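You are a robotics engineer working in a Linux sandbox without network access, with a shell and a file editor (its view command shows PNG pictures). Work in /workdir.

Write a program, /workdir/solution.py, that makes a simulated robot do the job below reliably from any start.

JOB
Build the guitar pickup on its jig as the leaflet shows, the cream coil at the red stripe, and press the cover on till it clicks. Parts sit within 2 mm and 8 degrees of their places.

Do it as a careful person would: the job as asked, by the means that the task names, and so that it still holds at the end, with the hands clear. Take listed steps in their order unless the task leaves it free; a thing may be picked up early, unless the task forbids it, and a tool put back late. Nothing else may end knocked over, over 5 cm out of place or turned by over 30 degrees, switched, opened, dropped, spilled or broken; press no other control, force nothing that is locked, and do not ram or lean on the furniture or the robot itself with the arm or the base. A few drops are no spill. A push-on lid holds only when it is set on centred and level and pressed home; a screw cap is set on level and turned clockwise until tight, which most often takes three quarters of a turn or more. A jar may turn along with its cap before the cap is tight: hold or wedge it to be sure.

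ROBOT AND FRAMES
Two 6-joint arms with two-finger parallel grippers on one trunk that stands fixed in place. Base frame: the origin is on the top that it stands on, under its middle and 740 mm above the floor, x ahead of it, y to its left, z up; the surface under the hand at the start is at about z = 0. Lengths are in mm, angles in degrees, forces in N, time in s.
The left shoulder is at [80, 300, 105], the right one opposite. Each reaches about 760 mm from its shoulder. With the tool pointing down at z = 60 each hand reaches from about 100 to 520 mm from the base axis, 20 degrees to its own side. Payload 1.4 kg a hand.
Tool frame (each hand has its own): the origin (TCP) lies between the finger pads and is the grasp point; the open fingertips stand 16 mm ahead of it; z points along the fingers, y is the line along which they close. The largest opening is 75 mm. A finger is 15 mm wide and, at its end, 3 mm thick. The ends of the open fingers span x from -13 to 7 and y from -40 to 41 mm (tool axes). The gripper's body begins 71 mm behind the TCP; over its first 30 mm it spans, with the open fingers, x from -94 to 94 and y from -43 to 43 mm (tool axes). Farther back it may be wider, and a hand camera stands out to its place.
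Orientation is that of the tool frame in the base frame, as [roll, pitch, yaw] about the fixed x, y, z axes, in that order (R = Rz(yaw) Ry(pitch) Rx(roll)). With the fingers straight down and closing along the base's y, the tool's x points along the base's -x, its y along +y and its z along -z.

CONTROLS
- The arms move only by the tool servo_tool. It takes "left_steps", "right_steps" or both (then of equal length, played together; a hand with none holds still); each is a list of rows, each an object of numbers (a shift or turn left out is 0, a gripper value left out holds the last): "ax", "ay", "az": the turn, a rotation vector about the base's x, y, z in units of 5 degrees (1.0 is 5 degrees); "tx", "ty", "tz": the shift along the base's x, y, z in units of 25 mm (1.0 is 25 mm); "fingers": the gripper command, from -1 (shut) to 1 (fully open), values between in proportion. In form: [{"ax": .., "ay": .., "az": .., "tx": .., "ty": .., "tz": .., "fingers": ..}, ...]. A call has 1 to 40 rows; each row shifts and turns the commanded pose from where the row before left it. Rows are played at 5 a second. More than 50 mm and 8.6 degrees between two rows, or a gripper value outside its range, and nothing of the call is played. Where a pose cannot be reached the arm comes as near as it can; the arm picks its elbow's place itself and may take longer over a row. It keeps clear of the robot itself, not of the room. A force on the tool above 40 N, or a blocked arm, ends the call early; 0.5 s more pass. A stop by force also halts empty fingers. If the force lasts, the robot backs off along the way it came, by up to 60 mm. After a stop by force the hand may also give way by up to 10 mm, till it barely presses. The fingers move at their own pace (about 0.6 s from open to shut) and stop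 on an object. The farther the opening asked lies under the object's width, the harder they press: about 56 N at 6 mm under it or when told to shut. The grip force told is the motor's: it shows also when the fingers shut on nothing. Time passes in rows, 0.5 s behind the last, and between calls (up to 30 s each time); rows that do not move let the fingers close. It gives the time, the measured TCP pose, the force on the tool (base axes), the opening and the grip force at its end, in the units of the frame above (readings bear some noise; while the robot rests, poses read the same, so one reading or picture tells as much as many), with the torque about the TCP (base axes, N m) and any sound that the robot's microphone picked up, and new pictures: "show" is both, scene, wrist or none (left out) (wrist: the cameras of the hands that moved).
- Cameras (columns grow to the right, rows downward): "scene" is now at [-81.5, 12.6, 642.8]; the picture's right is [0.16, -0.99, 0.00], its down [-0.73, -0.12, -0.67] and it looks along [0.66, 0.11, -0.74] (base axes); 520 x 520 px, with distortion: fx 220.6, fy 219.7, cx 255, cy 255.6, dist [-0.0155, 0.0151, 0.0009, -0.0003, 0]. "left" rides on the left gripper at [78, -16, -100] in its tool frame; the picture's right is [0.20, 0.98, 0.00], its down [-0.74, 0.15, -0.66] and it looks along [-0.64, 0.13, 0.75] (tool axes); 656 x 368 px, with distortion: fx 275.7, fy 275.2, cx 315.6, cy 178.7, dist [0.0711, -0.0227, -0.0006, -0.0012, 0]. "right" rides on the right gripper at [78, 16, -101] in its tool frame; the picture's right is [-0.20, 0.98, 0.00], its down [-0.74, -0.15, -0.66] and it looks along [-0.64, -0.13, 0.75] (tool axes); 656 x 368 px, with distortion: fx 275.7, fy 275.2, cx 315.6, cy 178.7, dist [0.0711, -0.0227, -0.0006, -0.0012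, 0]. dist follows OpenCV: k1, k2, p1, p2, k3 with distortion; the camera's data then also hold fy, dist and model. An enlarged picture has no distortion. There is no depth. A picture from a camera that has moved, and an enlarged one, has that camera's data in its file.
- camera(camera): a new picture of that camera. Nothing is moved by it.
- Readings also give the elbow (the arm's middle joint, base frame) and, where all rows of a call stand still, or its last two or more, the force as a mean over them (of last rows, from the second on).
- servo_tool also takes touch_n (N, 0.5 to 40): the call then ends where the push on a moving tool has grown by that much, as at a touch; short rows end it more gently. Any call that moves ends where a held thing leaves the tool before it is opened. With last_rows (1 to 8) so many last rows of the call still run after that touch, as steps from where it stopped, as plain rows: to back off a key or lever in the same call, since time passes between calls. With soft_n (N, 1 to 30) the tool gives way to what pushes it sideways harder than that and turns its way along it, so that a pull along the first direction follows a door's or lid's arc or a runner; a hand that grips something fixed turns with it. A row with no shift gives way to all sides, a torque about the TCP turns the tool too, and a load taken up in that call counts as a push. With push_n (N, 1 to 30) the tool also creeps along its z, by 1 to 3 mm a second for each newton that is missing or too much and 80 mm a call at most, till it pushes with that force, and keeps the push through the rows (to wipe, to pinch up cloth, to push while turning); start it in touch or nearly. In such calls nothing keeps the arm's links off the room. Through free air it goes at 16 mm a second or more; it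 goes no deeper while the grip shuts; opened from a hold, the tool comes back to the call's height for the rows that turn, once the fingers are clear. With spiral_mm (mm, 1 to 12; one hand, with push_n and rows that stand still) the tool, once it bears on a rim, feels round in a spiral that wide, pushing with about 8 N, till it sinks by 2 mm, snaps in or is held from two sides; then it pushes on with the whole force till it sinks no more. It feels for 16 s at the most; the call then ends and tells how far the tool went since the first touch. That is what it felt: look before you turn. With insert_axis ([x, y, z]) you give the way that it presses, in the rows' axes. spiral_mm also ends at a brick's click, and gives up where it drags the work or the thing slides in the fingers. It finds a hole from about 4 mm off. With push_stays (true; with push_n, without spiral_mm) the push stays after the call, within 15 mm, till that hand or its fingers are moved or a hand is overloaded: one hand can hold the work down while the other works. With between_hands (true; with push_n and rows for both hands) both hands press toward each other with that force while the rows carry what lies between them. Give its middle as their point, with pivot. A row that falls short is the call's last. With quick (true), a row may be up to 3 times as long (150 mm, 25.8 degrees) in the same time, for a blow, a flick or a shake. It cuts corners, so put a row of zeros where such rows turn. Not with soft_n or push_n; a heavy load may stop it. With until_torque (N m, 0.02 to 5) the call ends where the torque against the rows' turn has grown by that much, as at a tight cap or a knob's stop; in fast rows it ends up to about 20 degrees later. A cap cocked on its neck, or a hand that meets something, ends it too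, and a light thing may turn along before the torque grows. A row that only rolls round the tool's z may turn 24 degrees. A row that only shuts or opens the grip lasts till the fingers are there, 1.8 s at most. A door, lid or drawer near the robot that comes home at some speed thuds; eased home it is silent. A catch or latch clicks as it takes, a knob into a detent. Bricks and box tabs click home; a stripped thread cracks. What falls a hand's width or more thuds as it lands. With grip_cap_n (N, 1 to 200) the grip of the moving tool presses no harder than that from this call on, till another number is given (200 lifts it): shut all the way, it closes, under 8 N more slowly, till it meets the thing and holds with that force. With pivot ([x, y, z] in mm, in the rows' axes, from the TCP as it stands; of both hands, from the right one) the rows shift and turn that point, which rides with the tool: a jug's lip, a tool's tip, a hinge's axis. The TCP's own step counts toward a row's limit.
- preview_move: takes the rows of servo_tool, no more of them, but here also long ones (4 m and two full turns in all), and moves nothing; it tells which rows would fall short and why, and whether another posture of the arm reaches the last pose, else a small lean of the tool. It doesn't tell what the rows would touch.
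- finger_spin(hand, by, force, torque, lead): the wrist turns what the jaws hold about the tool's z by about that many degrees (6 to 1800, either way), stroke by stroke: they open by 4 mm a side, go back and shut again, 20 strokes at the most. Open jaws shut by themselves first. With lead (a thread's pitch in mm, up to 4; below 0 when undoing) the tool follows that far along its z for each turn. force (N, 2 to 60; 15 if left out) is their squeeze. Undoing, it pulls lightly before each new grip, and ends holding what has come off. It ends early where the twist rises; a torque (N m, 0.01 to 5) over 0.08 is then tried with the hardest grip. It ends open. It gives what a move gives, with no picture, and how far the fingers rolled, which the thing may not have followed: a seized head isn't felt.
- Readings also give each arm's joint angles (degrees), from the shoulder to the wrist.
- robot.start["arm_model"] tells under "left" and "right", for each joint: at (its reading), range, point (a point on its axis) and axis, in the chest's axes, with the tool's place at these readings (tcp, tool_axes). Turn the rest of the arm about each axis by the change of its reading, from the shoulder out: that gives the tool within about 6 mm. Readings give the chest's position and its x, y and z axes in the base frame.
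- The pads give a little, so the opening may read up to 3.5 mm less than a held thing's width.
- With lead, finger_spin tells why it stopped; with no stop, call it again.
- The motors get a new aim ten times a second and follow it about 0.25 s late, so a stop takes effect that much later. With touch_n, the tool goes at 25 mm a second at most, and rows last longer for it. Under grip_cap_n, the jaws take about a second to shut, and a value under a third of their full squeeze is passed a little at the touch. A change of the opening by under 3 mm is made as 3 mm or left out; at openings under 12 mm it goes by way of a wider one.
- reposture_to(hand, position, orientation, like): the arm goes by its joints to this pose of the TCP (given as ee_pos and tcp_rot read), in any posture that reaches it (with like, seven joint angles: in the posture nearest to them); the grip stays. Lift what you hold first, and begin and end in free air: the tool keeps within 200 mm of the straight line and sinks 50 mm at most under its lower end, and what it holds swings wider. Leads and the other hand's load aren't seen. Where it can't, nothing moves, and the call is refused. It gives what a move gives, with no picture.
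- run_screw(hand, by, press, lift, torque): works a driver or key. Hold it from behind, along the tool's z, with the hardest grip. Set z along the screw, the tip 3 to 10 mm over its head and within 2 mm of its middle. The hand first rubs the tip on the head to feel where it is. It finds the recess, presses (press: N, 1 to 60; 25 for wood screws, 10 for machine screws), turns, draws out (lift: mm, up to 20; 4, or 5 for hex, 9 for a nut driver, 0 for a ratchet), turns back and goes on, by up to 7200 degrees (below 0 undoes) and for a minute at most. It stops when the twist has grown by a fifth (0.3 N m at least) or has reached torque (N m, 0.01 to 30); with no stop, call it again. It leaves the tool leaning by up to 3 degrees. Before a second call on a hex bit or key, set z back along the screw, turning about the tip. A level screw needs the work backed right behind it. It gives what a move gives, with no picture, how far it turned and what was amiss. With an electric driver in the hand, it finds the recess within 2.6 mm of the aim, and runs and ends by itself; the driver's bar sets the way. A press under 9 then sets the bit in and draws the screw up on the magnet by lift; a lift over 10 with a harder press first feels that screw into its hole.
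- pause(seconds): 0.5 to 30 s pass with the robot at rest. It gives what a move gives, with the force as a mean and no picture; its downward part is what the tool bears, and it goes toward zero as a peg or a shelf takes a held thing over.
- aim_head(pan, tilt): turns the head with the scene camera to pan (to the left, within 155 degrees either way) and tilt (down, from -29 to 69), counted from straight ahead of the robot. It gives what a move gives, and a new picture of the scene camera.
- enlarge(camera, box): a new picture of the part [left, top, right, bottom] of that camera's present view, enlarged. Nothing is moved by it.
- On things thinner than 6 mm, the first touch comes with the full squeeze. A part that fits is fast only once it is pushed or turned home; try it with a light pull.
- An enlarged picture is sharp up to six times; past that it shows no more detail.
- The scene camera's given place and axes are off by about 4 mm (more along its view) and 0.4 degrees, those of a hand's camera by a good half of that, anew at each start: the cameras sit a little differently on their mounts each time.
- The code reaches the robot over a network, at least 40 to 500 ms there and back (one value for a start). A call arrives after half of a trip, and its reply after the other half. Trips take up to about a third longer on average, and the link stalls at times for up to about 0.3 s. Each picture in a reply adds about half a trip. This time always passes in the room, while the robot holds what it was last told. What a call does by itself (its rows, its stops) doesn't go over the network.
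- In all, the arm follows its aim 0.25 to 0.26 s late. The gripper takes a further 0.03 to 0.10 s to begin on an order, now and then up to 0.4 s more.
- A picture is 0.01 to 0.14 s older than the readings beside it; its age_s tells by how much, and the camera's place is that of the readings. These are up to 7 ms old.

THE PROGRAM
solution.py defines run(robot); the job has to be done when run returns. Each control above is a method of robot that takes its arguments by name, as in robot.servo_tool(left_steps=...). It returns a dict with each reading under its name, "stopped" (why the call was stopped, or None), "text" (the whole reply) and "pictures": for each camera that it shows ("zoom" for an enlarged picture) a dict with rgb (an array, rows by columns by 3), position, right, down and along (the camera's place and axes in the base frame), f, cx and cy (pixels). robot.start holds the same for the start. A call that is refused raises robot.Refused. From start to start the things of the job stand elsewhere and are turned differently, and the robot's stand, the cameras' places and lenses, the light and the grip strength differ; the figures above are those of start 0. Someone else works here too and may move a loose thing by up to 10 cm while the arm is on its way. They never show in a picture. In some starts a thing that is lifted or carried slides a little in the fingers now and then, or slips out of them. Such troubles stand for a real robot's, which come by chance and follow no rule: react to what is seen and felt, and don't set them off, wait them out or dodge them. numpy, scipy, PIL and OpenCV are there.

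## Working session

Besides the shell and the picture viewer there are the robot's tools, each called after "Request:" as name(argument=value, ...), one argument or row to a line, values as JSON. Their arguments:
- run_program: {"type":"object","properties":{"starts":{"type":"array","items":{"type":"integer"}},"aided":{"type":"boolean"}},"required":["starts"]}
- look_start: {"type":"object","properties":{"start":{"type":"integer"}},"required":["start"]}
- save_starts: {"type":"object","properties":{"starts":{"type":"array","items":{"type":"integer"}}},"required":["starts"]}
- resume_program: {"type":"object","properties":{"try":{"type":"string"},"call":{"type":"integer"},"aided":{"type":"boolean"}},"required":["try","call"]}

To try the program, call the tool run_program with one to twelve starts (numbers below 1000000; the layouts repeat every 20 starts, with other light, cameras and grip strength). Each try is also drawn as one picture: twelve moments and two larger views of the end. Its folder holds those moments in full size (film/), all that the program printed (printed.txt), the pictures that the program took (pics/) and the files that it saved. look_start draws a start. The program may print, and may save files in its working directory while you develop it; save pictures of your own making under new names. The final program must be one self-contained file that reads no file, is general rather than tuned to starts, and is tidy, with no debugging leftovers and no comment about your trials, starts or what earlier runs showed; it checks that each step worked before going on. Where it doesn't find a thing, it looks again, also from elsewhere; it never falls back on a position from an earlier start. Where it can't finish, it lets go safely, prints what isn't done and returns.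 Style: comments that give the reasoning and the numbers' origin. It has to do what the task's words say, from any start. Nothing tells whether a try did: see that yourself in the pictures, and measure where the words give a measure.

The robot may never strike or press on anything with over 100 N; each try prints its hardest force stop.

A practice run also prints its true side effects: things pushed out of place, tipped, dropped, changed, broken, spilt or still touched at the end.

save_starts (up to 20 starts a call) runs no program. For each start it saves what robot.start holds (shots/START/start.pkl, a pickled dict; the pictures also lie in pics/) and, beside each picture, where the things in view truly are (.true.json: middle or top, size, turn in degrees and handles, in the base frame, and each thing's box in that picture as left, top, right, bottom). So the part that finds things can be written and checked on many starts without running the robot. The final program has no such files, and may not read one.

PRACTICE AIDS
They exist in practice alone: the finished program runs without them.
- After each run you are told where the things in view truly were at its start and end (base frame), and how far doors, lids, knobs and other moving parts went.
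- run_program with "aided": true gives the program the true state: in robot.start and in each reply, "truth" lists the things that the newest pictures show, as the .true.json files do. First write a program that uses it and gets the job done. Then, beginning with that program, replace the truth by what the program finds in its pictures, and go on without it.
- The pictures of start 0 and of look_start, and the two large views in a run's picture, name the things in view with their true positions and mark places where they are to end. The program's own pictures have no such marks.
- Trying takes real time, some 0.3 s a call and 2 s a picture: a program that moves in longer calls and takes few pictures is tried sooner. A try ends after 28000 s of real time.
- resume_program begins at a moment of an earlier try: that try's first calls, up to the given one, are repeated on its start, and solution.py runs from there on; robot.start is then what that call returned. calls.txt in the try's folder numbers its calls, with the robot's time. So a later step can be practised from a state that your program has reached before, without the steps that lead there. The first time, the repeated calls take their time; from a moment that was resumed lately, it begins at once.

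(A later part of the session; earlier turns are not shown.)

Request:
run_program(
  starts=[0,1,2,3,4,5,6,7,8,9],
  aided=true,
)

```text
start 0: the program ran to its end; ended at 12 s after 13 calls; force stops 0; side effects: none; picture: runs/023_start0/film.png
truly, at the start (base frame, mm): pickup baseplate middle [350.0, 325.0, 29.0], turned -90.0 degrees; bar magnet middle [350.0, 240.0, 23.0], turned -90.0 degrees; maple spacer middle [300.0, 240.0, 23.0], turned -90.0 degrees; maple spacer middle [255.0, 240.0, 23.0], turned -90.0 degrees; cream coil bobbin middle [230.0, 359.0, 18.0], turned -18.0 degrees; black coil bobbin middle [400.0, 349.0, 6.0], turned -90.0 degrees; gold pole piece middle [397.0, -208.0, 9.0], turned -20.0 degrees; open pickup cover middle [374.0, -106.0, 22.0], turned -91.0 degrees; blue mini plug middle [374.0, -288.0, 5.0], turned 90.0 degrees; blue mini plug middle [374.0, -322.0, 5.0], turned 90.0 degrees; blue mini plug middle [374.0, -252.0, 5.0], turned 90.0 degrees; blue harness lead middle [449.0, -270.0, 2.0]; blue mini plug middle [374.0, -358.0, 5.0], turned 90.0 degrees; blue harness lead middle [449.0, -340.0, 2.0]; coil parts board middle [305.0, 285.0, 14.0], turned -90.0 degrees; blue mini plug middle [374.0, -392.0, 5.0], turned 90.0 degrees
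truly, at the end (base frame, mm): pickup baseplate middle [350.0, 325.0, 29.0], turned -90.0 degrees; bar magnet middle [350.0, 240.0, 23.0], turned -90.0 degrees; maple spacer middle [300.0, 240.0, 23.0], turned -90.0 degrees; maple spacer middle [255.0, 240.0, 23.0], turned -90.0 degrees; cream coil bobbin middle [230.0, 359.0, 18.0], turned -18.0 degrees; black coil bobbin middle [400.0, 349.0, 6.0], turned -90.0 degrees; open pickup cover middle [374.0, -106.0, 22.0], turned -91.0 degrees; yellow scrap tray middle [265.0, -432.0, 13.0], turned -90.0 degrees; red mini plug middle [374.0, 518.0, 5.0], turned 90.0 degrees; red mini plug middle [374.0, 482.0, 5.0], turned 90.0 degrees; red mini plug middle [374.0, 552.0, 5.0], turned 90.0 degrees; red mini plug middle [374.0, 448.0, 5.0], turned 90.0 degrees; red mini plug middle [374.0, 588.0, 5.0], turned 90.0 degrees; red mini plug middle [374.0, 412.0, 5.0], turned 90.0 degrees; yellow mini plug middle [374.0, 622.0, 5.0], turned 90.0 degrees; blue mini plug middle [374.0, -428.0, 5.0], turned 90.0 degrees

start 1: the program ran to its end; ended at 11 s after 14 calls; force stops 0; side effects: none; picture: runs/023_start1/film.png
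truly, at the start (base frame, mm): pickup baseplate middle [350.0, 225.0, 29.0], turned -90.0 degrees; bar magnet middle [350.0, 140.0, 23.0], turned -90.0 degrees; maple spacer middle [300.0, 140.0, 23.0], turned -90.0 degrees; maple spacer middle [255.0, 140.0, 23.0], turned -90.0 degrees; cream coil bobbin middle [222.0, 152.0, 18.0], turned 107.0 degrees; black coil bobbin middle [404.0, 96.0, 14.0], turned -169.0 degrees; silver pole piece middle [360.0, -323.0, 9.0], turned -135.0 degrees; silver pole piece middle [401.0, -144.0, 9.0], turned -148.0 degrees; gold pole piece middle [388.0, -294.0, 21.0], turned 80.0 degrees; open pickup cover middle [400.0, -217.0, 20.0], turned 40.0 degrees; red mini plug middle [374.0, 312.0, 5.0], turned 90.0 degrees; red mini plug middle [374.0, 348.0, 5.0], turned 90.0 degrees; red harness lead middle [449.0, 330.0, 2.0]; blue mini plug middle [374.0, -352.0, 5.0], turned 90.0 degrees; red mini plug middle [374.0, 382.0, 5.0], turned 90.0 degrees; blue harness lead middle [449.0, -370.0, 2.0]
truly, at the end (base frame, mm): pickup baseplate middle [350.0, 225.0, 29.0], turned -90.0 degrees; bar magnet middle [350.0, 140.0, 23.0], turned -90.0 degrees; maple spacer middle [300.0, 140.0, 23.0], turned -90.0 degrees; maple spacer middle [255.0, 140.0, 23.0], turned -90.0 degrees; cream coil bobbin middle [222.0, 152.0, 18.0], turned 107.0 degrees; black coil bobbin middle [404.0, 96.0, 14.0], turned -169.0 degrees; open pickup cover middle [400.0, -217.0, 20.0], turned 40.0 degrees; yellow scrap tray middle [265.0, -532.0, 13.0], turned -90.0 degrees; blue mini plug middle [374.0, -528.0, 5.0], turned 90.0 degrees; blue mini plug middle [374.0, -492.0, 5.0], turned 90.0 degrees; yellow mini plug middle [374.0, 522.0, 5.0],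 turned 90.0 degrees; red mini plug middle [374.0, 488.0, 5.0], turned 90.0 degrees; yellow mini plug middle [374.0, 558.0, 5.0], turned 90.0 degrees; blue mini plug middle [374.0, -458.0, 5.0], turned 90.0 degrees; red mini plug middle [374.0, 452.0, 5.0], turned 90.0 degrees; blue mini plug middle [374.0, -422.0, 5.0], turned 90.0 degrees

start 2: the program ran to its end; ended at 17 s after 16 calls; force stops 0; side effects: none; picture: runs/023_start2/film.png
truly, at the start (base frame, mm): pickup baseplate middle [304.0, 320.0, 29.0], turned -93.0 degrees; bar magnet middle [299.0, 235.0, 23.0], turned -93.0 degrees; maple spacer middle [249.0, 238.0, 23.0], turned -93.0 degrees; maple spacer middle [204.0, 241.0, 23.0], turned -93.0 degrees; cream coil bobbin middle [234.0, 338.0, 18.0], turned -55.0 degrees; black coil bobbin middle [154.0, 326.0, 9.0], turned -97.0 degrees; open pickup cover middle [354.0, -143.0, 19.0], turned 148.0 degrees; blue harness lead middle [399.0, -270.0, 2.0]; blue harness lead middle [399.0, -340.0, 2.0]; blue mini plug middle [324.0, -288.0, 5.0], turned 90.0 degrees; blue mini plug middle [324.0, -322.0, 5.0], turned 90.0 degrees; blue mini plug middle [324.0, -252.0, 5.0], turned 90.0 degrees; blue mini plug middle [324.0, -358.0, 5.0], turned 90.0 degrees; blue harness lead middle [399.0, -410.0, 2.0]; blue mini plug middle [324.0, -392.0, 5.0], turned 90.0 degrees; coil parts board middle [257.0, 283.0, 14.0], turned -93.0 degrees
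truly, at the end (base frame, mm): pickup baseplate middle [304.0, 320.0, 29.0], turned -93.0 degrees; bar magnet middle [299.0, 235.0, 23.0], turned -93.0 degrees; maple spacer middle [249.0, 238.0, 23.0], turned -93.0 degrees; maple spacer middle [204.0, 241.0, 23.0], turned -93.0 degrees; cream coil bobbin middle [234.0, 338.0, 18.0], turned -55.0 degrees; black coil bobbin middle [154.0, 326.0, 9.0], turned -97.0 degrees; open pickup cover middle [354.0, -143.0, 19.0], turned 148.0 degrees; yellow scrap tray middle [215.0, -432.0, 13.0], turned -90.0 degrees; red mini plug middle [324.0, 518.0, 5.0], turned 90.0 degrees; red mini plug middle [324.0, 482.0, 5.0], turned 90.0 degrees; red mini plug middle [324.0, 552.0, 5.0], turned 90.0 degrees; red mini plug middle [324.0, 448.0, 5.0], turned 90.0 degrees; red mini plug middle [324.0, 588.0, 5.0], turned 90.0 degrees; blue mini plug middle [324.0, -428.0, 5.0], turned 90.0 degrees; red mini plug middle [324.0, 412.0, 5.0], turned 90.0 degrees; yellow mini plug middle [324.0, 622.0, 5.0], turned 90.0 degrees

start 3: the program ran to its end; ended at 15 s after 14 calls; force stops 0; side effects: none; picture: runs/023_start3/film.png
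truly, at the start (base frame, mm): pickup baseplate middle [350.0, 175.0, 29.0], turned -90.0 degrees; bar magnet middle [350.0, 90.0, 23.0], turned -90.0 degrees; maple spacer middle [300.0, 90.0, 23.0], turned -90.0 degrees; maple spacer middle [255.0, 90.0, 23.0], turned -90.0 degrees; cream coil bobbin middle [388.0, 22.0, 6.0], turned 17.0 degrees; black coil bobbin middle [196.0, 125.0, 9.0], turned 87.0 degrees; silver pole piece middle [381.0, -259.0, 21.0], turned 45.0 degrees; silver pole piece middle [357.0, -183.0, 21.0], turned -71.0 degrees; gold pole piece middle [394.0, -236.0, 9.0], turned -152.0 degrees; gold pole piece middle [347.0, -265.0, 21.0], turned -52.0 degrees; open pickup cover middle [363.0, -340.0, 22.0], turned 25.0 degrees; red mini plug middle [374.0, 298.0, 5.0], turned 90.0 degrees; red mini plug middle [374.0, 262.0, 5.0], turned 90.0 degrees; red mini plug middle [374.0, 332.0, 5.0], turned 90.0 degrees; red harness lead middle [449.0, 280.0, 2.0]; red mini plug middle [374.0, 368.0, 5.0], turned 90.0 degrees
truly, at the end (base frame, mm): pickup baseplate middle [350.0, 175.0, 29.0], turned -90.0 degrees; bar magnet middle [350.0, 90.0, 23.0], turned -90.0 degrees; maple spacer middle [300.0, 90.0, 23.0], turned -90.0 degrees; maple spacer middle [255.0, 90.0, 23.0], turned -90.0 degrees; cream coil bobbin middle [388.0, 22.0, 6.0], turned 17.0 degrees; black coil bobbin middle [196.0, 125.0, 9.0], turned 87.0 degrees; open pickup cover middle [363.0, -340.0, 22.0], turned 25.0 degrees; yellow scrap tray middle [265.0, -582.0, 13.0], turned -90.0 degrees; blue mini plug middle [374.0, -508.0, 5.0], turned 90.0 degrees; blue mini plug middle [374.0, -542.0, 5.0], turned 90.0 degrees; blue mini plug middle [374.0, -472.0, 5.0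], turned 90.0 degrees; yellow mini plug middle [374.0, 508.0, 5.0], turned 90.0 degrees; yellow mini plug middle [374.0, 472.0, 5.0], turned 90.0 degrees; blue mini plug middle [374.0, -578.0, 5.0], turned 90.0 degrees; blue mini plug middle [374.0, -438.0, 5.0], turned 90.0 degrees; red mini plug middle [374.0, 438.0, 5.0], turned 90.0 degrees

start 4: the program ran to its end; ended at 14 s after 13 calls; force stops 0; side effects: none; picture: runs/023_start4/film.png
truly, at the start (base frame, mm): pickup baseplate middle [348.0, 284.0, 29.0], turned -86.0 degrees; bar magnet middle [354.0, 200.0, 23.0], turned -86.0 degrees; maple spacer middle [304.0, 196.0, 23.0], turned -86.0 degrees; maple spacer middle [260.0, 193.0, 23.0], turned -86.0 degrees; cream coil bobbin middle [276.0, 127.0, 6.0], turned -162.0 degrees; black coil bobbin middle [268.0, 311.0, 18.0], turned -11.0 degrees; gold pole piece middle [391.0, -72.0, 9.0], turned -12.0 degrees; gold pole piece middle [386.0, -160.0, 21.0], turned 60.0 degrees; gold pole piece middle [387.0, -129.0, 21.0], turned 100.0 degrees; open pickup cover middle [387.0, -230.0, 22.0], turned -147.0 degrees; blue mini plug middle [374.0, -302.0, 5.0], turned 90.0 degrees; blue mini plug middle [374.0, -338.0, 5.0], turned 90.0 degrees; red mini plug middle [374.0, 362.0, 5.0], turned 90.0 degrees; blue harness lead middle [449.0, -320.0, 2.0]; blue mini plug middle [374.0, -372.0, 5.0], turned 90.0 degrees; coil parts board middle [306.0, 241.0, 14.0], turned -86.0 degrees
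truly, at the end (base frame, mm): pickup baseplate middle [348.0, 284.0, 29.0], turned -86.0 degrees; bar magnet middle [354.0, 200.0, 23.0], turned -86.0 degrees; maple spacer middle [304.0, 196.0, 23.0], turned -86.0 degrees; maple spacer middle [260.0, 193.0, 23.0], turned -86.0 degrees; cream coil bobbin middle [276.0, 127.0, 6.0], turned -162.0 degrees; black coil bobbin middle [268.0, 311.0, 18.0], turned -11.0 degrees; open pickup cover middle [387.0, -230.0, 22.0], turned -147.0 degrees; yellow scrap tray middle [265.0, -482.0, 13.0], turned -90.0 degrees; red mini plug middle [374.0, 502.0, 5.0], turned 90.0 degrees; red mini plug middle [374.0, 538.0, 5.0], turned 90.0 degrees; blue mini plug middle [374.0, -478.0, 5.0], turned 90.0 degrees; red mini plug middle [374.0, 468.0, 5.0], turned 90.0 degrees; yellow mini plug middle [374.0, 572.0, 5.0], turned 90.0 degrees; blue mini plug middle [374.0, -442.0, 5.0], turned 90.0 degrees; red mini plug middle [374.0, 432.0, 5.0], turned 90.0 degrees; yellow mini plug middle [374.0, 608.0, 5.0], turned 90.0 degrees

start 5: the program ran to its end; ended at 11 s after 13 calls; force stops 0; side effects: none; picture: runs/023_start5/film.png
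truly, at the start (base frame, mm): pickup baseplate middle [300.0, 125.0, 29.0], turned -90.0 degrees; bar magnet middle [300.0, 40.0, 23.0], turned -90.0 degrees; maple spacer middle [250.0, 40.0, 23.0], turned -90.0 degrees; maple spacer middle [205.0, 40.0, 23.0], turned -90.0 degrees; cream coil bobbin middle [208.0, 105.0, 18.0], turned 151.0 degrees; black coil bobbin middle [351.0, 134.0, 6.0], turned 86.0 degrees; gold pole piece middle [270.0, -406.0, 21.0], turned -101.0 degrees; gold pole piece middle [295.0, -416.0, 21.0], turned -95.0 degrees; open pickup cover middle [312.0, -360.0, 22.0], turned 80.0 degrees; yellow scrap tray middle [215.0, -632.0, 13.0], turned -90.0 degrees; red harness lead middle [399.0, 300.0, 2.0]; red harness lead middle [399.0, 230.0, 2.0]; red mini plug middle [324.0, 282.0, 5.0], turned 90.0 degrees; red mini plug middle [324.0, 318.0, 5.0], turned 90.0 degrees; red harness lead middle [399.0, 370.0, 2.0]; red mini plug middle [324.0, 248.0, 5.0], turned 90.0 degrees
truly, at the end (base frame, mm): pickup baseplate middle [300.0, 125.0, 29.0], turned -90.0 degrees; bar magnet middle [300.0, 40.0, 23.0], turned -90.0 degrees; maple spacer middle [250.0, 40.0, 23.0], turned -90.0 degrees; maple spacer middle [205.0, 40.0, 23.0], turned -90.0 degrees; cream coil bobbin middle [208.0, 105.0, 18.0], turned 151.0 degrees; black coil bobbin middle [351.0, 134.0, 6.0], turned 86.0 degrees; silver pole piece middle [163.0, -391.0, 9.0], turned -136.0 degrees; gold pole piece middle [268.0, -373.0, 21.0], turned 84.0 degrees; gold pole piece middle [270.0, -406.0, 21.0], turned -101.0 degrees; gold pole piece middle [189.0, -413.0, 21.0], turned -109.0 degrees; gold pole piece middle [295.0, -416.0, 21.0], turned -95.0 degrees; open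 pickup cover middle [312.0, -360.0, 22.0], turned 80.0 degrees; yellow scrap tray middle [215.0, -632.0, 13.0], turned -90.0 degrees; blue mini plug middle [324.0, -522.0, 5.0], turned 90.0 degrees; blue mini plug middle [324.0, -558.0, 5.0], turned 90.0 degrees; blue mini plug middle [324.0, -488.0, 5.0], turned 90.0 degrees

start 6: the program ran to its end; ended at 12 s after 13 calls; force stops 0; side effects: none; picture: runs/023_start6/film.png
truly, at the start (base frame, mm): pickup baseplate middle [350.0, 125.0, 29.0], turned -90.0 degrees; bar magnet middle [350.0, 40.0, 23.0], turned -90.0 degrees; maple spacer middle [300.0, 40.0, 23.0], turned -90.0 degrees; maple spacer middle [255.0, 40.0, 23.0], turned -90.0 degrees; cream coil bobbin middle [204.0, 115.0, 6.0], turned -72.0 degrees; black coil bobbin middle [297.0, 125.0, 18.0], turned -90.0 degrees; silver pole piece middle [397.0, -365.0, 9.0], turned 5.0 degrees; silver pole piece middle [394.0, -233.0, 9.0], turned -163.0 degrees; silver pole piece middle [378.0, -264.0, 21.0], turned -61.0 degrees; silver pole piece middle [364.0, -220.0, 2.0], turned 0.0 degrees; gold pole piece middle [322.0, -424.0, 9.0], turned 62.0 degrees; gold pole piece middle [345.0, -381.0, 21.0], turned -141.0 degrees; open pickup cover middle [334.0, -314.0, 22.0], turned 76.0 degrees; red mini plug middle [374.0, 282.0, 5.0], turned 90.0 degrees; red mini plug middle [374.0, 318.0, 5.0], turned 90.0 degrees; red mini plug middle [374.0, 248.0, 5.0], turned 90.0 degrees
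truly, at the end (base frame, mm): pickup baseplate middle [350.0, 125.0, 29.0], turned -90.0 degrees; bar magnet middle [350.0, 40.0, 23.0], turned -90.0 degrees; maple spacer middle [300.0, 40.0, 23.0], turned -90.0 degrees; maple spacer middle [255.0, 40.0, 23.0], turned -90.0 degrees; cream coil bobbin middle [204.0, 115.0, 6.0], turned -72.0 degrees; black coil bobbin middle [297.0, 125.0, 18.0], turned -90.0 degrees; silver pole piece middle [309.0, -400.0, 21.0], turned 13.0 degrees; gold pole piece middle [322.0, -424.0, 9.0], turned 62.0 degrees; gold pole piece middle [225.0, -391.0, 21.0], turned -163.0 degrees; gold pole piece middle [345.0, -381.0, 21.0], turned -141.0 degrees; open pickup cover middle [334.0, -314.0, 22.0], turned 76.0 degrees; yellow scrap tray middle [265.0, -632.0, 13.0], turned -90.0 degrees; blue mini plug middle [374.0, -522.0, 5.0], turned 90.0 degrees; blue mini plug middle [374.0, -488.0, 5.0], turned 90.0 degrees; blue mini plug middle [374.0, -558.0, 5.0], turned 90.0 degrees; pole piece board middle [305.0, -325.0, 10.0], turned -90.0 degrees

start 7: the program ran to its end; ended at 11 s after 14 calls; force stops 0; side effects: none; picture: runs/023_start7/film.png
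truly, at the start (base frame, mm): pickup baseplate middle [350.0, 225.0, 29.0], turned -90.0 degrees; bar magnet middle [350.0, 140.0, 23.0], turned -90.0 degrees; maple spacer middle [300.0, 140.0, 23.0], turned -90.0 degrees; maple spacer middle [255.0, 140.0, 23.0], turned -90.0 degrees; cream coil bobbin middle [400.0, 113.0, 6.0], turned -86.0 degrees; black coil bobbin middle [235.0, 230.0, 18.0], turned -16.0 degrees; silver pole piece middle [381.0, -160.0, 21.0], turned -110.0 degrees; silver pole piece middle [394.0, -198.0, 9.0], turned -34.0 degrees; gold pole piece middle [351.0, -280.0, 21.0], turned -141.0 degrees; gold pole piece middle [400.0, -247.0, 9.0], turned -179.0 degrees; open pickup cover middle [353.0, -225.0, 22.0], turned -90.0 degrees; red mini plug middle [374.0, 312.0, 5.0], turned 90.0 degrees; red mini plug middle [374.0, 348.0, 5.0], turned 90.0 degrees; red harness lead middle [449.0, 330.0, 2.0]; blue mini plug middle [374.0, -352.0, 5.0], turned 90.0 degrees; red mini plug middle [374.0, 382.0, 5.0], turned 90.0 degrees
truly, at the end (base frame, mm): pickup baseplate middle [350.0, 225.0, 29.0], turned -90.0 degrees; bar magnet middle [350.0, 140.0, 23.0], turned -90.0 degrees; maple spacer middle [300.0, 140.0, 23.0], turned -90.0 degrees; maple spacer middle [255.0, 140.0, 23.0], turned -90.0 degrees; cream coil bobbin middle [400.0, 113.0, 6.0], turned -86.0 degrees; black coil bobbin middle [235.0, 230.0, 18.0], turned -16.0 degrees; open pickup cover middle [353.0, -225.0, 22.0], turned -90.0 degrees; yellow scrap tray middle [265.0, -532.0, 13.0], turned -90.0 degrees; red mini plug middle [374.0, 488.0, 5.0], turned 90.0 degrees; yellow mini plug middle [374.0, 522.0, 5.0], turned 90.0 degrees; red mini plug middle [374.0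, 452.0, 5.0], turned 90.0 degrees; yellow mini plug middle [374.0, 558.0, 5.0], turned 90.0 degrees; red mini plug middle [374.0, 418.0, 5.0], turned 90.0 degrees; red mini plug middle [374.0, 382.0, 5.0], turned 90.0 degrees; blue mini plug middle [374.0, -528.0, 5.0], turned 90.0 degrees; blue mini plug middle [374.0, -492.0, 5.0], turned 90.0 degrees

start 8: the program ran to its end; ended at 11 s after 13 calls; force stops 0; side effects: none; picture: runs/023_start8/film.png
truly, at the start (base frame, mm): pickup baseplate middle [357.0, 307.0, 29.0], turned -100.0 degrees; bar magnet middle [343.0, 223.0, 23.0], turned -100.0 degrees; maple spacer middle [294.0, 232.0, 23.0], turned -100.0 degrees; maple spacer middle [250.0, 239.0, 23.0], turned -100.0 degrees; cream coil bobbin middle [391.0, 187.0, 12.0], turned 102.0 degrees; black coil bobbin middle [313.0, 367.0, 18.0], turned 77.0 degrees; gold pole piece middle [394.0, -123.0, 9.0], turned -4.0 degrees; open pickup cover middle [379.0, -178.0, 22.0], turned 78.0 degrees; blue mini plug middle [374.0, -288.0, 5.0], turned 90.0 degrees; blue mini plug middle [374.0, -322.0, 5.0], turned 90.0 degrees; blue mini plug middle [374.0, -252.0, 5.0], turned 90.0 degrees; blue harness lead middle [449.0, -270.0, 2.0]; blue mini plug middle [374.0, -358.0, 5.0], turned 90.0 degrees; blue harness lead middle [449.0, -340.0, 2.0]; coil parts board middle [306.0, 275.0, 14.0], turned -100.0 degrees; blue mini plug middle [374.0, -392.0, 5.0], turned 90.0 degrees
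truly, at the end (base frame, mm): pickup baseplate middle [357.0, 307.0, 29.0], turned -100.0 degrees; bar magnet middle [343.0, 223.0, 23.0], turned -100.0 degrees; maple spacer middle [294.0, 232.0, 23.0], turned -100.0 degrees; maple spacer middle [250.0, 239.0, 23.0], turned -100.0 degrees; cream coil bobbin middle [391.0, 187.0, 12.0], turned 102.0 degrees; black coil bobbin middle [313.0, 367.0, 18.0], turned 77.0 degrees; open pickup cover middle [379.0, -178.0, 22.0], turned 78.0 degrees; yellow scrap tray middle [265.0, -432.0, 13.0], turned -90.0 degrees; red mini plug middle [374.0, 518.0, 5.0], turned 90.0 degrees; red mini plug middle [374.0, 552.0, 5.0], turned 90.0 degrees; red mini plug middle [374.0, 482.0, 5.0], turned 90.0 degrees; red mini plug middle [374.0, 588.0, 5.0], turned 90.0 degrees; red mini plug middle [374.0, 448.0, 5.0], turned 90.0 degrees; yellow mini plug middle [374.0, 622.0, 5.0], turned 90.0 degrees; red mini plug middle [374.0, 412.0, 5.0], turned 90.0 degrees; blue mini plug middle [374.0, -428.0, 5.0], turned 90.0 degrees

start 9: the program ran to its end; ended at 11 s after 15 calls; force stops 0; side effects: none; picture: runs/023_start9/film.png
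truly, at the start (base frame, mm): pickup baseplate middle [350.0, 325.0, 29.0], turned -90.0 degrees; bar magnet middle [350.0, 240.0, 23.0], turned -90.0 degrees; maple spacer middle [300.0, 240.0, 23.0], turned -90.0 degrees; maple spacer middle [255.0, 240.0, 23.0], turned -90.0 degrees; cream coil bobbin middle [404.0, 222.0, 14.0], turned -143.0 degrees; black coil bobbin middle [202.0, 216.0, 6.0], turned -73.0 degrees; silver pole piece middle [401.0, -75.0, 9.0], turned -116.0 degrees; gold pole piece middle [395.0, -199.0, 9.0], turned -179.0 degrees; gold pole piece middle [402.0, -95.0, 9.0], turned -80.0 degrees; open pickup cover middle [344.0, -201.0, 22.0], turned 125.0 degrees; blue mini plug middle [374.0, -288.0, 5.0], turned 90.0 degrees; blue mini plug middle [374.0, -322.0, 5.0], turned 90.0 degrees; blue mini plug middle [374.0, -252.0, 5.0], turned 90.0 degrees; blue harness lead middle [449.0, -270.0, 2.0]; blue mini plug middle [374.0, -358.0, 5.0], turned 90.0 degrees; blue harness lead middle [449.0, -340.0, 2.0]
truly, at the end (base frame, mm): pickup baseplate middle [350.0, 325.0, 29.0], turned -90.0 degrees; bar magnet middle [350.0, 240.0, 23.0], turned -90.0 degrees; maple spacer middle [300.0, 240.0, 23.0], turned -90.0 degrees; maple spacer middle [255.0, 240.0, 23.0], turned -90.0 degrees; cream coil bobbin middle [404.0, 222.0, 14.0], turned -143.0 degrees; black coil bobbin middle [202.0, 216.0, 6.0], turned -73.0 degrees; open pickup cover middle [344.0, -201.0, 22.0], turned 125.0 degrees; yellow scrap tray middle [265.0, -432.0, 13.0], turned -90.0 degrees; red mini plug middle [374.0, 518.0, 5.0], turned 90.0 degrees; red mini plug middle [374.0, 552.0, 5.0], turned 90.0 degrees; red mini plug middle [374.0, 482.0, 5.0], turned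 90.0 degrees; red mini plug middle [374.0, 588.0, 5.0], turned 90.0 degrees; red mini plug middle [374.0, 448.0, 5.0], turned 90.0 degrees; yellow mini plug middle [374.0, 622.0, 5.0], turned 90.0 degrees; red mini plug middle [374.0, 412.0, 5.0], turned 90.0 degrees; blue mini plug middle [374.0, -428.0, 5.0], turned 90.0 degrees
```

Request:
run_program(
  starts=[10,11,12,13,14,15,16,17,18,19],
  aided=true,
)

```text
start 10: the program ran to its end; ended at 14 s after 15 calls; force stops 0; side effects: none; picture: runs/024_start10/film.png
truly, at the start (base frame, mm): pickup baseplate middle [350.0, 129.0, 29.0], turned -90.0 degrees; bar magnet middle [350.0, 44.0, 23.0], turned -90.0 degrees; maple spacer middle [300.0, 44.0, 23.0], turned -90.0 degrees; maple spacer middle [255.0, 44.0, 23.0], turned -90.0 degrees; cream coil bobbin middle [236.0, 187.0, 17.0], turned 119.0 degrees; black coil bobbin middle [410.0, 76.0, 9.0], turned 98.0 degrees; silver pole piece middle [334.0, -392.0, 21.0], turned 11.0 degrees; silver pole piece middle [389.0, -429.0, 9.0], turned -151.0 degrees; gold pole piece middle [336.0, -361.0, 21.0], turned -7.0 degrees; open pickup cover middle [385.0, -343.0, 22.0], turned -73.0 degrees; red mini plug middle [374.0, 282.0, 5.0], turned 90.0 degrees; red mini plug middle [374.0, 318.0, 5.0], turned 90.0 degrees; red mini plug middle [374.0, 248.0, 5.0], turned 90.0 degrees; red harness lead middle [449.0, 300.0, 2.0]; red mini plug middle [374.0, 352.0, 5.0], turned 90.0 degrees; red harness lead middle [449.0, 230.0, 2.0]
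truly, at the end (base frame, mm): pickup baseplate middle [350.0, 129.0, 29.0], turned -90.0 degrees; bar magnet middle [350.0, 44.0, 23.0], turned -90.0 degrees; maple spacer middle [300.0, 44.0, 23.0], turned -90.0 degrees; maple spacer middle [255.0, 44.0, 23.0], turned -90.0 degrees; cream coil bobbin middle [236.0, 187.0, 17.0], turned 119.0 degrees; black coil bobbin middle [410.0, 76.0, 9.0], turned 98.0 degrees; silver pole piece middle [302.0, -428.0, 2.0], turned -78.0 degrees; gold pole piece middle [214.0, -417.0, 9.0], turned -15.0 degrees; open pickup cover middle [385.0, -343.0, 22.0], turned -73.0 degrees; yellow scrap tray middle [265.0, -632.0, 13.0], turned -90.0 degrees; yellow mini plug middle [374.0, 458.0, 5.0], turned 90.0 degrees; blue mini plug middle [374.0, -522.0, 5.0], turned 90.0 degrees; blue mini plug middle [374.0, -488.0, 5.0], turned 90.0 degrees; blue mini plug middle [374.0, -558.0, 5.0], turned 90.0 degrees; yellow mini plug middle [374.0, 422.0, 5.0], turned 90.0 degrees; pole piece board middle [305.0, -325.0, 10.0], turned -90.0 degrees

start 11: the program ran to its end; ended at 16 s after 14 calls; force stops 0; side effects: none; picture: runs/024_start11/film.png
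truly, at the start (base frame, mm): pickup baseplate middle [353.0, 223.0, 29.0], turned -83.0 degrees; bar magnet middle [363.0, 139.0, 23.0], turned -83.0 degrees; maple spacer middle [313.0, 133.0, 23.0], turned -83.0 degrees; maple spacer middle [269.0, 128.0, 23.0], turned -83.0 degrees; cream coil bobbin middle [257.0, 276.0, 15.0], turned 106.0 degrees; black coil bobbin middle [302.0, 279.0, 16.0], turned 98.0 degrees; silver pole piece middle [393.0, -189.0, 9.0], turned -73.0 degrees; silver pole piece middle [363.0, -329.0, 9.0], turned -38.0 degrees; gold pole piece middle [400.0, -287.0, 2.0], turned -90.0 degrees; gold pole piece middle [400.0, -263.0, 2.0], turned -90.0 degrees; open pickup cover middle [353.0, -225.0, 22.0], turned -90.0 degrees; red mini plug middle [374.0, 312.0, 5.0], turned 90.0 degrees; red mini plug middle [374.0, 348.0, 5.0], turned 90.0 degrees; red harness lead middle [449.0, 330.0, 2.0]; blue mini plug middle [374.0, -352.0, 5.0], turned 90.0 degrees; red mini plug middle [374.0, 382.0, 5.0], turned 90.0 degrees
truly, at the end (base frame, mm): pickup baseplate middle [353.0, 223.0, 29.0], turned -83.0 degrees; bar magnet middle [363.0, 139.0, 23.0], turned -83.0 degrees; maple spacer middle [313.0, 133.0, 23.0], turned -83.0 degrees; maple spacer middle [269.0, 128.0, 23.0], turned -83.0 degrees; cream coil bobbin middle [257.0, 276.0, 15.0], turned 106.0 degrees; black coil bobbin middle [302.0, 279.0, 16.0], turned 98.0 degrees; open pickup cover middle [353.0, -225.0, 22.0], turned -90.0 degrees; yellow scrap tray middle [265.0, -532.0, 13.0], turned -90.0 degrees; yellow mini plug middle [374.0, 522.0, 5.0], turned 90.0 degrees; yellow mini plug middle [374.0, 558.0, 5.0], turned 90.0 degrees; red mini plug middle [374.0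, 488.0, 5.0], turned 90.0 degrees; red mini plug middle [374.0, 452.0, 5.0], turned 90.0 degrees; blue mini plug middle [374.0, -528.0, 5.0], turned 90.0 degrees; blue mini plug middle [374.0, -492.0, 5.0], turned 90.0 degrees; red mini plug middle [374.0, 418.0, 5.0], turned 90.0 degrees; blue mini plug middle [374.0, -458.0, 5.0], turned 90.0 degrees

start 12: the program ran to its end; ended at 16 s after 15 calls; force stops 0; side effects: none; picture: runs/024_start12/film.png
truly, at the start (base frame, mm): pickup baseplate middle [352.0, 328.0, 29.0], turned -89.0 degrees; bar magnet middle [354.0, 243.0, 23.0], turned -89.0 degrees; maple spacer middle [304.0, 241.0, 23.0], turned -89.0 degrees; maple spacer middle [259.0, 240.0, 23.0], turned -89.0 degrees; cream coil bobbin middle [230.0, 343.0, 18.0], turned 37.0 degrees; black coil bobbin middle [299.0, 326.0, 18.0], turned -89.0 degrees; gold pole piece middle [382.0, -212.0, 21.0], turned -150.0 degrees; open pickup cover middle [350.0, -83.0, 22.0], turned -27.0 degrees; blue mini plug middle [374.0, -288.0, 5.0], turned 90.0 degrees; blue mini plug middle [374.0, -322.0, 5.0], turned 90.0 degrees; blue mini plug middle [374.0, -252.0, 5.0], turned 90.0 degrees; blue harness lead middle [449.0, -270.0, 2.0]; blue mini plug middle [374.0, -358.0, 5.0], turned 90.0 degrees; coil parts board middle [308.0, 286.0, 14.0], turned -89.0 degrees; blue harness lead middle [449.0, -340.0, 2.0]; blue mini plug middle [374.0, -392.0, 5.0], turned 90.0 degrees
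truly, at the end (base frame, mm): pickup baseplate middle [352.0, 328.0, 29.0], turned -89.0 degrees; bar magnet middle [354.0, 243.0, 23.0], turned -89.0 degrees; maple spacer middle [304.0, 241.0, 23.0], turned -89.0 degrees; maple spacer middle [259.0, 240.0, 23.0], turned -89.0 degrees; cream coil bobbin middle [230.0, 343.0, 18.0], turned 37.0 degrees; black coil bobbin middle [299.0, 326.0, 18.0], turned -89.0 degrees; open pickup cover middle [350.0, -83.0, 22.0], turned -27.0 degrees; yellow scrap tray middle [265.0, -432.0, 13.0], turned -90.0 degrees; red mini plug middle [374.0, 518.0, 5.0], turned 90.0 degrees; blue mini plug middle [374.0, -428.0, 5.0], turned 90.0 degrees; red mini plug middle [374.0, 552.0, 5.0], turned 90.0 degrees; red mini plug middle [374.0, 482.0, 5.0], turned 90.0 degrees; red mini plug middle [374.0, 588.0, 5.0], turned 90.0 degrees; red mini plug middle [374.0, 448.0, 5.0], turned 90.0 degrees; blue mini plug middle [374.0, -392.0, 5.0], turned 90.0 degrees; yellow mini plug middle [374.0, 622.0, 5.0], turned 90.0 degrees

start 13: the program ran to its end; ended at 14 s after 14 calls; force stops 0; side effects: none; picture: runs/024_start13/film.png
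truly, at the start (base frame, mm): pickup baseplate middle [360.0, 307.0, 29.0], turned -101.0 degrees; bar magnet middle [345.0, 223.0, 23.0], turned -101.0 degrees; maple spacer middle [296.0, 232.0, 23.0], turned -101.0 degrees; maple spacer middle [252.0, 240.0, 23.0], turned -101.0 degrees; cream coil bobbin middle [221.0, 339.0, 14.0], turned 29.0 degrees; black coil bobbin middle [311.0, 382.0, 15.0], turned -69.0 degrees; silver pole piece middle [353.0, -226.0, 9.0], turned -4.0 degrees; silver pole piece middle [394.0, -215.0, 9.0], turned 157.0 degrees; gold pole piece middle [400.0, -83.0, 9.0], turned -151.0 degrees; open pickup cover middle [353.0, -125.0, 22.0], turned -90.0 degrees; blue mini plug middle [374.0, -288.0, 5.0], turned 90.0 degrees; blue mini plug middle [374.0, -322.0, 5.0], turned 90.0 degrees; blue mini plug middle [374.0, -252.0, 5.0], turned 90.0 degrees; blue harness lead middle [449.0, -270.0, 2.0]; blue mini plug middle [374.0, -358.0, 5.0], turned 90.0 degrees; coil parts board middle [309.0, 276.0, 14.0], turned -101.0 degrees
truly, at the end (base frame, mm): pickup baseplate middle [360.0, 307.0, 29.0], turned -101.0 degrees; bar magnet middle [345.0, 223.0, 23.0], turned -101.0 degrees; maple spacer middle [296.0, 232.0, 23.0], turned -101.0 degrees; maple spacer middle [252.0, 240.0, 23.0], turned -101.0 degrees; cream coil bobbin middle [221.0, 339.0, 14.0], turned 29.0 degrees; black coil bobbin middle [311.0, 382.0, 15.0], turned -69.0 degrees; open pickup cover middle [353.0, -125.0, 22.0], turned -90.0 degrees; yellow scrap tray middle [265.0, -432.0, 13.0], turned -90.0 degrees; red mini plug middle [374.0, 518.0, 5.0], turned 90.0 degrees; red mini plug middle [374.0, 482.0, 5.0], turned 90.0 degrees; red mini plug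 middle [374.0, 552.0, 5.0], turned 90.0 degrees; red mini plug middle [374.0, 448.0, 5.0], turned 90.0 degrees; red mini plug middle [374.0, 588.0, 5.0], turned 90.0 degrees; blue mini plug middle [374.0, -428.0, 5.0], turned 90.0 degrees; red mini plug middle [374.0, 412.0, 5.0], turned 90.0 degrees; yellow mini plug middle [374.0, 622.0, 5.0], turned 90.0 degrees

start 14: the program ran to its end; ended at 11 s after 13 calls; force stops 0; side effects: none; picture: runs/024_start14/film.png
truly, at the start (base frame, mm): pickup baseplate middle [350.0, 225.0, 29.0], turned -90.0 degrees; bar magnet middle [350.0, 140.0, 23.0], turned -90.0 degrees; maple spacer middle [300.0, 140.0, 23.0], turned -90.0 degrees; maple spacer middle [255.0, 140.0, 23.0], turned -90.0 degrees; cream coil bobbin middle [233.0, 274.0, 18.0], turned -45.0 degrees; black coil bobbin middle [297.0, 225.0, 18.0], turned -90.0 degrees; silver pole piece middle [385.0, -202.0, 21.0], turned 108.0 degrees; silver pole piece middle [400.0, -286.0, 2.0], turned -102.0 degrees; silver pole piece middle [372.0, -139.0, 21.0], turned 98.0 degrees; silver pole piece middle [390.0, -116.0, 9.0], turned 113.0 degrees; silver pole piece middle [394.0, -142.0, 9.0], turned 108.0 degrees; gold pole piece middle [392.0, -323.0, 9.0], turned -109.0 degrees; gold pole piece middle [389.0, -166.0, 21.0], turned 173.0 degrees; open pickup cover middle [338.0, -308.0, 22.0], turned -102.0 degrees; red mini plug middle [374.0, 312.0, 5.0], turned 90.0 degrees; red mini plug middle [374.0, 348.0, 5.0], turned 90.0 degrees
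truly, at the end (base frame, mm): pickup baseplate middle [350.0, 225.0, 29.0], turned -90.0 degrees; bar magnet middle [350.0, 140.0, 23.0], turned -90.0 degrees; maple spacer middle [300.0, 140.0, 23.0], turned -90.0 degrees; maple spacer middle [255.0, 140.0, 23.0], turned -90.0 degrees; cream coil bobbin middle [233.0, 274.0, 18.0], turned -45.0 degrees; black coil bobbin middle [297.0, 225.0, 18.0], turned -90.0 degrees; open pickup cover middle [338.0, -308.0, 22.0], turned -102.0 degrees; yellow scrap tray middle [265.0, -532.0, 13.0], turned -90.0 degrees; blue mini plug middle [374.0, -492.0, 5.0], turned 90.0 degrees; blue mini plug middle [374.0, -528.0, 5.0], turned 90.0 degrees; yellow mini plug middle [374.0, 522.0, 5.0], turned 90.0 degrees; red mini plug middle [374.0, 488.0, 5.0], turned 90.0 degrees; blue mini plug middle [374.0, -458.0, 5.0], turned 90.0 degrees; yellow mini plug middle [374.0, 558.0, 5.0], turned 90.0 degrees; red mini plug middle [374.0, 452.0, 5.0], turned 90.0 degrees; blue mini plug middle [374.0, -422.0, 5.0], turned 90.0 degrees

start 15: the program ran to its end; ended at 13 s after 13 calls; force stops 0; side effects: none; picture: runs/024_start15/film.png
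truly, at the start (base frame, mm): pickup baseplate middle [350.0, 225.0, 29.0], turned -90.0 degrees; bar magnet middle [350.0, 140.0, 23.0], turned -90.0 degrees; maple spacer middle [300.0, 140.0, 23.0], turned -90.0 degrees; maple spacer middle [255.0, 140.0, 23.0], turned -90.0 degrees; cream coil bobbin middle [254.0, 267.0, 18.0], turned 105.0 degrees; black coil bobbin middle [406.0, 70.0, 6.0], turned -142.0 degrees; silver pole piece middle [374.0, -257.0, 21.0], turned 105.0 degrees; gold pole piece middle [361.0, -236.0, 21.0], turned 5.0 degrees; gold pole piece middle [344.0, -280.0, 21.0], turned 145.0 degrees; open pickup cover middle [367.0, -169.0, 22.0], turned -49.0 degrees; red mini plug middle [374.0, 312.0, 5.0], turned 90.0 degrees; red mini plug middle [374.0, 348.0, 5.0], turned 90.0 degrees; red harness lead middle [449.0, 330.0, 2.0]; blue mini plug middle [374.0, -352.0, 5.0], turned 90.0 degrees; red mini plug middle [374.0, 382.0, 5.0], turned 90.0 degrees; blue harness lead middle [449.0, -370.0, 2.0]
truly, at the end (base frame, mm): pickup baseplate middle [350.0, 225.0, 29.0], turned -90.0 degrees; bar magnet middle [350.0, 140.0, 23.0], turned -90.0 degrees; maple spacer middle [300.0, 140.0, 23.0], turned -90.0 degrees; maple spacer middle [255.0, 140.0, 23.0], turned -90.0 degrees; cream coil bobbin middle [254.0, 267.0, 18.0], turned 105.0 degrees; black coil bobbin middle [406.0, 70.0, 6.0], turned -142.0 degrees; open pickup cover middle [367.0, -169.0, 22.0], turned -49.0 degrees; yellow scrap tray middle [265.0, -532.0, 13.0], turned -90.0 degrees; blue mini plug middle [374.0, -528.0, 5.0], turned 90.0 degrees; blue mini plug middle [374.0, -492.0, 5.0], turned 90.0 degrees; blue mini plug middle [374.0, -458.0, 5.0], turned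 90.0 degrees; yellow mini plug middle [374.0, 522.0, 5.0], turned 90.0 degrees; yellow mini plug middle [374.0, 558.0, 5.0], turned 90.0 degrees; red mini plug middle [374.0, 488.0, 5.0], turned 90.0 degrees; blue mini plug middle [374.0, -422.0, 5.0], turned 90.0 degrees; red mini plug middle [374.0, 452.0, 5.0], turned 90.0 degrees

start 16: the program ran to its end; ended at 17 s after 14 calls; force stops 0; side effects: none; picture: runs/024_start16/film.png
truly, at the start (base frame, mm): pickup baseplate middle [312.0, 172.0, 29.0], turned -94.0 degrees; bar magnet middle [306.0, 87.0, 23.0], turned -94.0 degrees; maple spacer middle [256.0, 91.0, 23.0], turned -94.0 degrees; maple spacer middle [211.0, 95.0, 23.0], turned -94.0 degrees; cream coil bobbin middle [218.0, 179.0, 18.0], turned -94.0 degrees; black coil bobbin middle [167.0, 193.0, 9.0], turned -79.0 degrees; open pickup cover middle [330.0, -369.0, 21.0], turned 133.0 degrees; red harness lead middle [399.0, 280.0, 2.0]; red harness lead middle [399.0, 350.0, 2.0]; red mini plug middle [324.0, 298.0, 5.0], turned 90.0 degrees; red mini plug middle [324.0, 262.0, 5.0], turned 90.0 degrees; red mini plug middle [324.0, 332.0, 5.0], turned 90.0 degrees; red mini plug middle [324.0, 368.0, 5.0], turned 90.0 degrees; red harness lead middle [399.0, 420.0, 2.0]; red mini plug middle [324.0, 402.0, 5.0], turned 90.0 degrees; blue harness lead middle [399.0, -420.0, 2.0]
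truly, at the end (base frame, mm): pickup baseplate middle [312.0, 172.0, 29.0], turned -94.0 degrees; bar magnet middle [306.0, 87.0, 23.0], turned -94.0 degrees; maple spacer middle [256.0, 91.0, 23.0], turned -94.0 degrees; maple spacer middle [211.0, 95.0, 23.0], turned -94.0 degrees; cream coil bobbin middle [218.0, 179.0, 18.0], turned -94.0 degrees; black coil bobbin middle [167.0, 193.0, 9.0], turned -79.0 degrees; open pickup cover middle [330.0, -369.0, 21.0], turned 133.0 degrees; yellow scrap tray middle [215.0, -582.0, 13.0], turned -90.0 degrees; blue mini plug middle [324.0, -508.0, 5.0], turned 90.0 degrees; blue mini plug middle [324.0, -542.0, 5.0], turned 90.0 degrees; blue mini plug middle [324.0, -472.0, 5.0], turned 90.0 degrees; blue mini plug middle [324.0, -578.0, 5.0], turned 90.0 degrees; yellow mini plug middle [324.0, 508.0, 5.0], turned 90.0 degrees; yellow mini plug middle [324.0, 472.0, 5.0], turned 90.0 degrees; blue mini plug middle [324.0, -438.0, 5.0], turned 90.0 degrees; red mini plug middle [324.0, 438.0, 5.0], turned 90.0 degrees

start 17: the program ran to its end; ended at 11 s after 14 calls; force stops 0; side effects: none; picture: runs/024_start17/film.png
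truly, at the start (base frame, mm): pickup baseplate middle [300.0, 175.0, 29.0], turned -90.0 degrees; bar magnet middle [300.0, 90.0, 23.0], turned -90.0 degrees; maple spacer middle [250.0, 90.0, 23.0], turned -90.0 degrees; maple spacer middle [205.0, 90.0, 23.0], turned -90.0 degrees; cream coil bobbin middle [229.0, 177.0, 18.0], turned -21.0 degrees; black coil bobbin middle [150.0, 180.0, 9.0], turned -83.0 degrees; silver pole piece middle [343.0, -334.0, 9.0], turned 114.0 degrees; silver pole piece middle [341.0, -376.0, 9.0], turned -168.0 degrees; gold pole piece middle [344.0, -304.0, 9.0], turned 70.0 degrees; gold pole piece middle [350.0, -235.0, 9.0], turned 22.0 degrees; open pickup cover middle [303.0, -275.0, 22.0], turned -90.0 degrees; red harness lead middle [399.0, 280.0, 2.0]; red harness lead middle [399.0, 350.0, 2.0]; red mini plug middle [324.0, 298.0, 5.0], turned 90.0 degrees; red mini plug middle [324.0, 262.0, 5.0], turned 90.0 degrees; red mini plug middle [324.0, 332.0, 5.0], turned 90.0 degrees
truly, at the end (base frame, mm): pickup baseplate middle [300.0, 175.0, 29.0], turned -90.0 degrees; bar magnet middle [300.0, 90.0, 23.0], turned -90.0 degrees; maple spacer middle [250.0, 90.0, 23.0], turned -90.0 degrees; maple spacer middle [205.0, 90.0, 23.0], turned -90.0 degrees; cream coil bobbin middle [229.0, 177.0, 18.0], turned -21.0 degrees; black coil bobbin middle [150.0, 180.0, 9.0], turned -83.0 degrees; gold pole piece middle [161.0, -370.0, 2.0], turned 90.0 degrees; gold pole piece middle [204.0, -380.0, 9.0], turned 180.0 degrees; open pickup cover middle [303.0, -275.0, 22.0], turned -90.0 degrees; yellow scrap tray middle [215.0, -582.0, 13.0], turned -90.0 degrees; yellow mini plug middle [324.0, 508.0, 5.0], turned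 90.0 degrees; blue mini plug middle [324.0, -508.0, 5.0], turned 90.0 degrees; yellow mini plug middle [324.0, 472.0, 5.0], turned 90.0 degrees; blue mini plug middle [324.0, -542.0, 5.0], turned 90.0 degrees; blue mini plug middle [324.0, -472.0, 5.0], turned 90.0 degrees; blue mini plug middle [324.0, -578.0, 5.0], turned 90.0 degrees

start 18: the program ran to its end; ended at 12 s after 14 calls; force stops 0; side effects: none; picture: runs/024_start18/film.png
truly, at the start (base frame, mm): pickup baseplate middle [361.0, 221.0, 29.0], turned -93.0 degrees; bar magnet middle [356.0, 136.0, 23.0], turned -93.0 degrees; maple spacer middle [306.0, 139.0, 23.0], turned -93.0 degrees; maple spacer middle [261.0, 142.0, 23.0], turned -93.0 degrees; cream coil bobbin middle [238.0, 292.0, 15.0], turned 89.0 degrees; black coil bobbin middle [210.0, 86.0, 6.0], turned 92.0 degrees; silver pole piece middle [380.0, -142.0, 21.0], turned 161.0 degrees; silver pole piece middle [353.0, -275.0, 21.0], turned 33.0 degrees; silver pole piece middle [388.0, -331.0, 9.0], turned 129.0 degrees; gold pole piece middle [364.0, -306.0, 21.0], turned 6.0 degrees; open pickup cover middle [404.0, -177.0, 18.0], turned 179.0 degrees; red mini plug middle [374.0, 312.0, 5.0], turned 90.0 degrees; red mini plug middle [374.0, 348.0, 5.0], turned 90.0 degrees; red harness lead middle [449.0, 330.0, 2.0]; blue mini plug middle [374.0, -352.0, 5.0], turned 90.0 degrees; red mini plug middle [374.0, 382.0, 5.0], turned 90.0 degrees
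truly, at the end (base frame, mm): pickup baseplate middle [361.0, 221.0, 29.0], turned -93.0 degrees; bar magnet middle [356.0, 136.0, 23.0], turned -93.0 degrees; maple spacer middle [306.0, 139.0, 23.0], turned -93.0 degrees; maple spacer middle [261.0, 142.0, 23.0], turned -93.0 degrees; cream coil bobbin middle [238.0, 292.0, 15.0], turned 89.0 degrees; black coil bobbin middle [210.0, 86.0, 6.0], turned 92.0 degrees; open pickup cover middle [404.0, -177.0, 18.0], turned 179.0 degrees; yellow scrap tray middle [265.0, -532.0, 13.0], turned -90.0 degrees; red mini plug middle [374.0, 488.0, 5.0], turned 90.0 degrees; red mini plug middle [374.0, 452.0, 5.0], turned 90.0 degrees; yellow mini plug middle [374.0, 522.0, 5.0], turned 90.0 degrees; red mini plug middle [374.0, 418.0, 5.0], turned 90.0 degrees; yellow mini plug middle [374.0, 558.0, 5.0], turned 90.0 degrees; blue mini plug middle [374.0, -528.0, 5.0], turned 90.0 degrees; blue mini plug middle [374.0, -492.0, 5.0], turned 90.0 degrees; red mini plug middle [374.0, 382.0, 5.0], turned 90.0 degrees

start 19: the program ran to its end; ended at 18 s after 14 calls; force stops 0; side effects: none; picture: runs/024_start19/film.png
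truly, at the start (base frame, mm): pickup baseplate middle [350.0, 125.0, 29.0], turned -90.0 degrees; bar magnet middle [350.0, 40.0, 23.0], turned -90.0 degrees; maple spacer middle [300.0, 40.0, 23.0], turned -90.0 degrees; maple spacer middle [255.0, 40.0, 23.0], turned -90.0 degrees; cream coil bobbin middle [224.0, 146.0, 18.0], turned -124.0 degrees; black coil bobbin middle [414.0, 100.0, 9.0], turned -99.0 degrees; silver pole piece middle [377.0, -244.0, 21.0], turned 124.0 degrees; silver pole piece middle [343.0, -313.0, 21.0], turned -139.0 degrees; gold pole piece middle [348.0, -239.0, 21.0], turned 152.0 degrees; gold pole piece middle [379.0, -273.0, 21.0], turned -131.0 degrees; gold pole piece middle [366.0, -304.0, 21.0], turned 21.0 degrees; gold pole piece middle [399.0, -244.0, 9.0], turned 77.0 degrees; open pickup cover middle [352.0, -404.0, 22.0], turned -39.0 degrees; red mini plug middle [374.0, 282.0, 5.0], turned 90.0 degrees; red mini plug middle [374.0, 318.0, 5.0], turned 90.0 degrees; red mini plug middle [374.0, 248.0, 5.0], turned 90.0 degrees
truly, at the end (base frame, mm): pickup baseplate middle [350.0, 125.0, 29.0], turned -90.0 degrees; bar magnet middle [350.0, 40.0, 23.0], turned -90.0 degrees; maple spacer middle [300.0, 40.0, 23.0], turned -90.0 degrees; maple spacer middle [255.0, 40.0, 23.0], turned -90.0 degrees; cream coil bobbin middle [224.0, 146.0, 18.0], turned -124.0 degrees; black coil bobbin middle [414.0, 100.0, 9.0], turned -99.0 degrees; silver pole piece middle [215.0, -404.0, 9.0], turned -145.0 degrees; gold pole piece middle [231.0, -382.0, 21.0], turned 83.0 degrees; open pickup cover middle [352.0, -404.0, 22.0], turned -39.0 degrees; yellow scrap tray middle [265.0, -632.0, 13.0], turned -90.0 degrees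; blue mini plug middle [374.0, -522.0, 5.0], turned 90.0 degrees; blue mini plug middle [374.0, -488.0, 5.0], turned 90.0 degrees; pole piece board middle [305.0, -325.0, 10.0], turned -90.0 degrees; blue mini plug middle [374.0, -558.0, 5.0], turned 90.0 degrees; blue mini plug middle [374.0, -452.0, 5.0], turned 90.0 degrees; blue mini plug middle [374.0, -592.0, 5.0], turned 90.0 degrees
```

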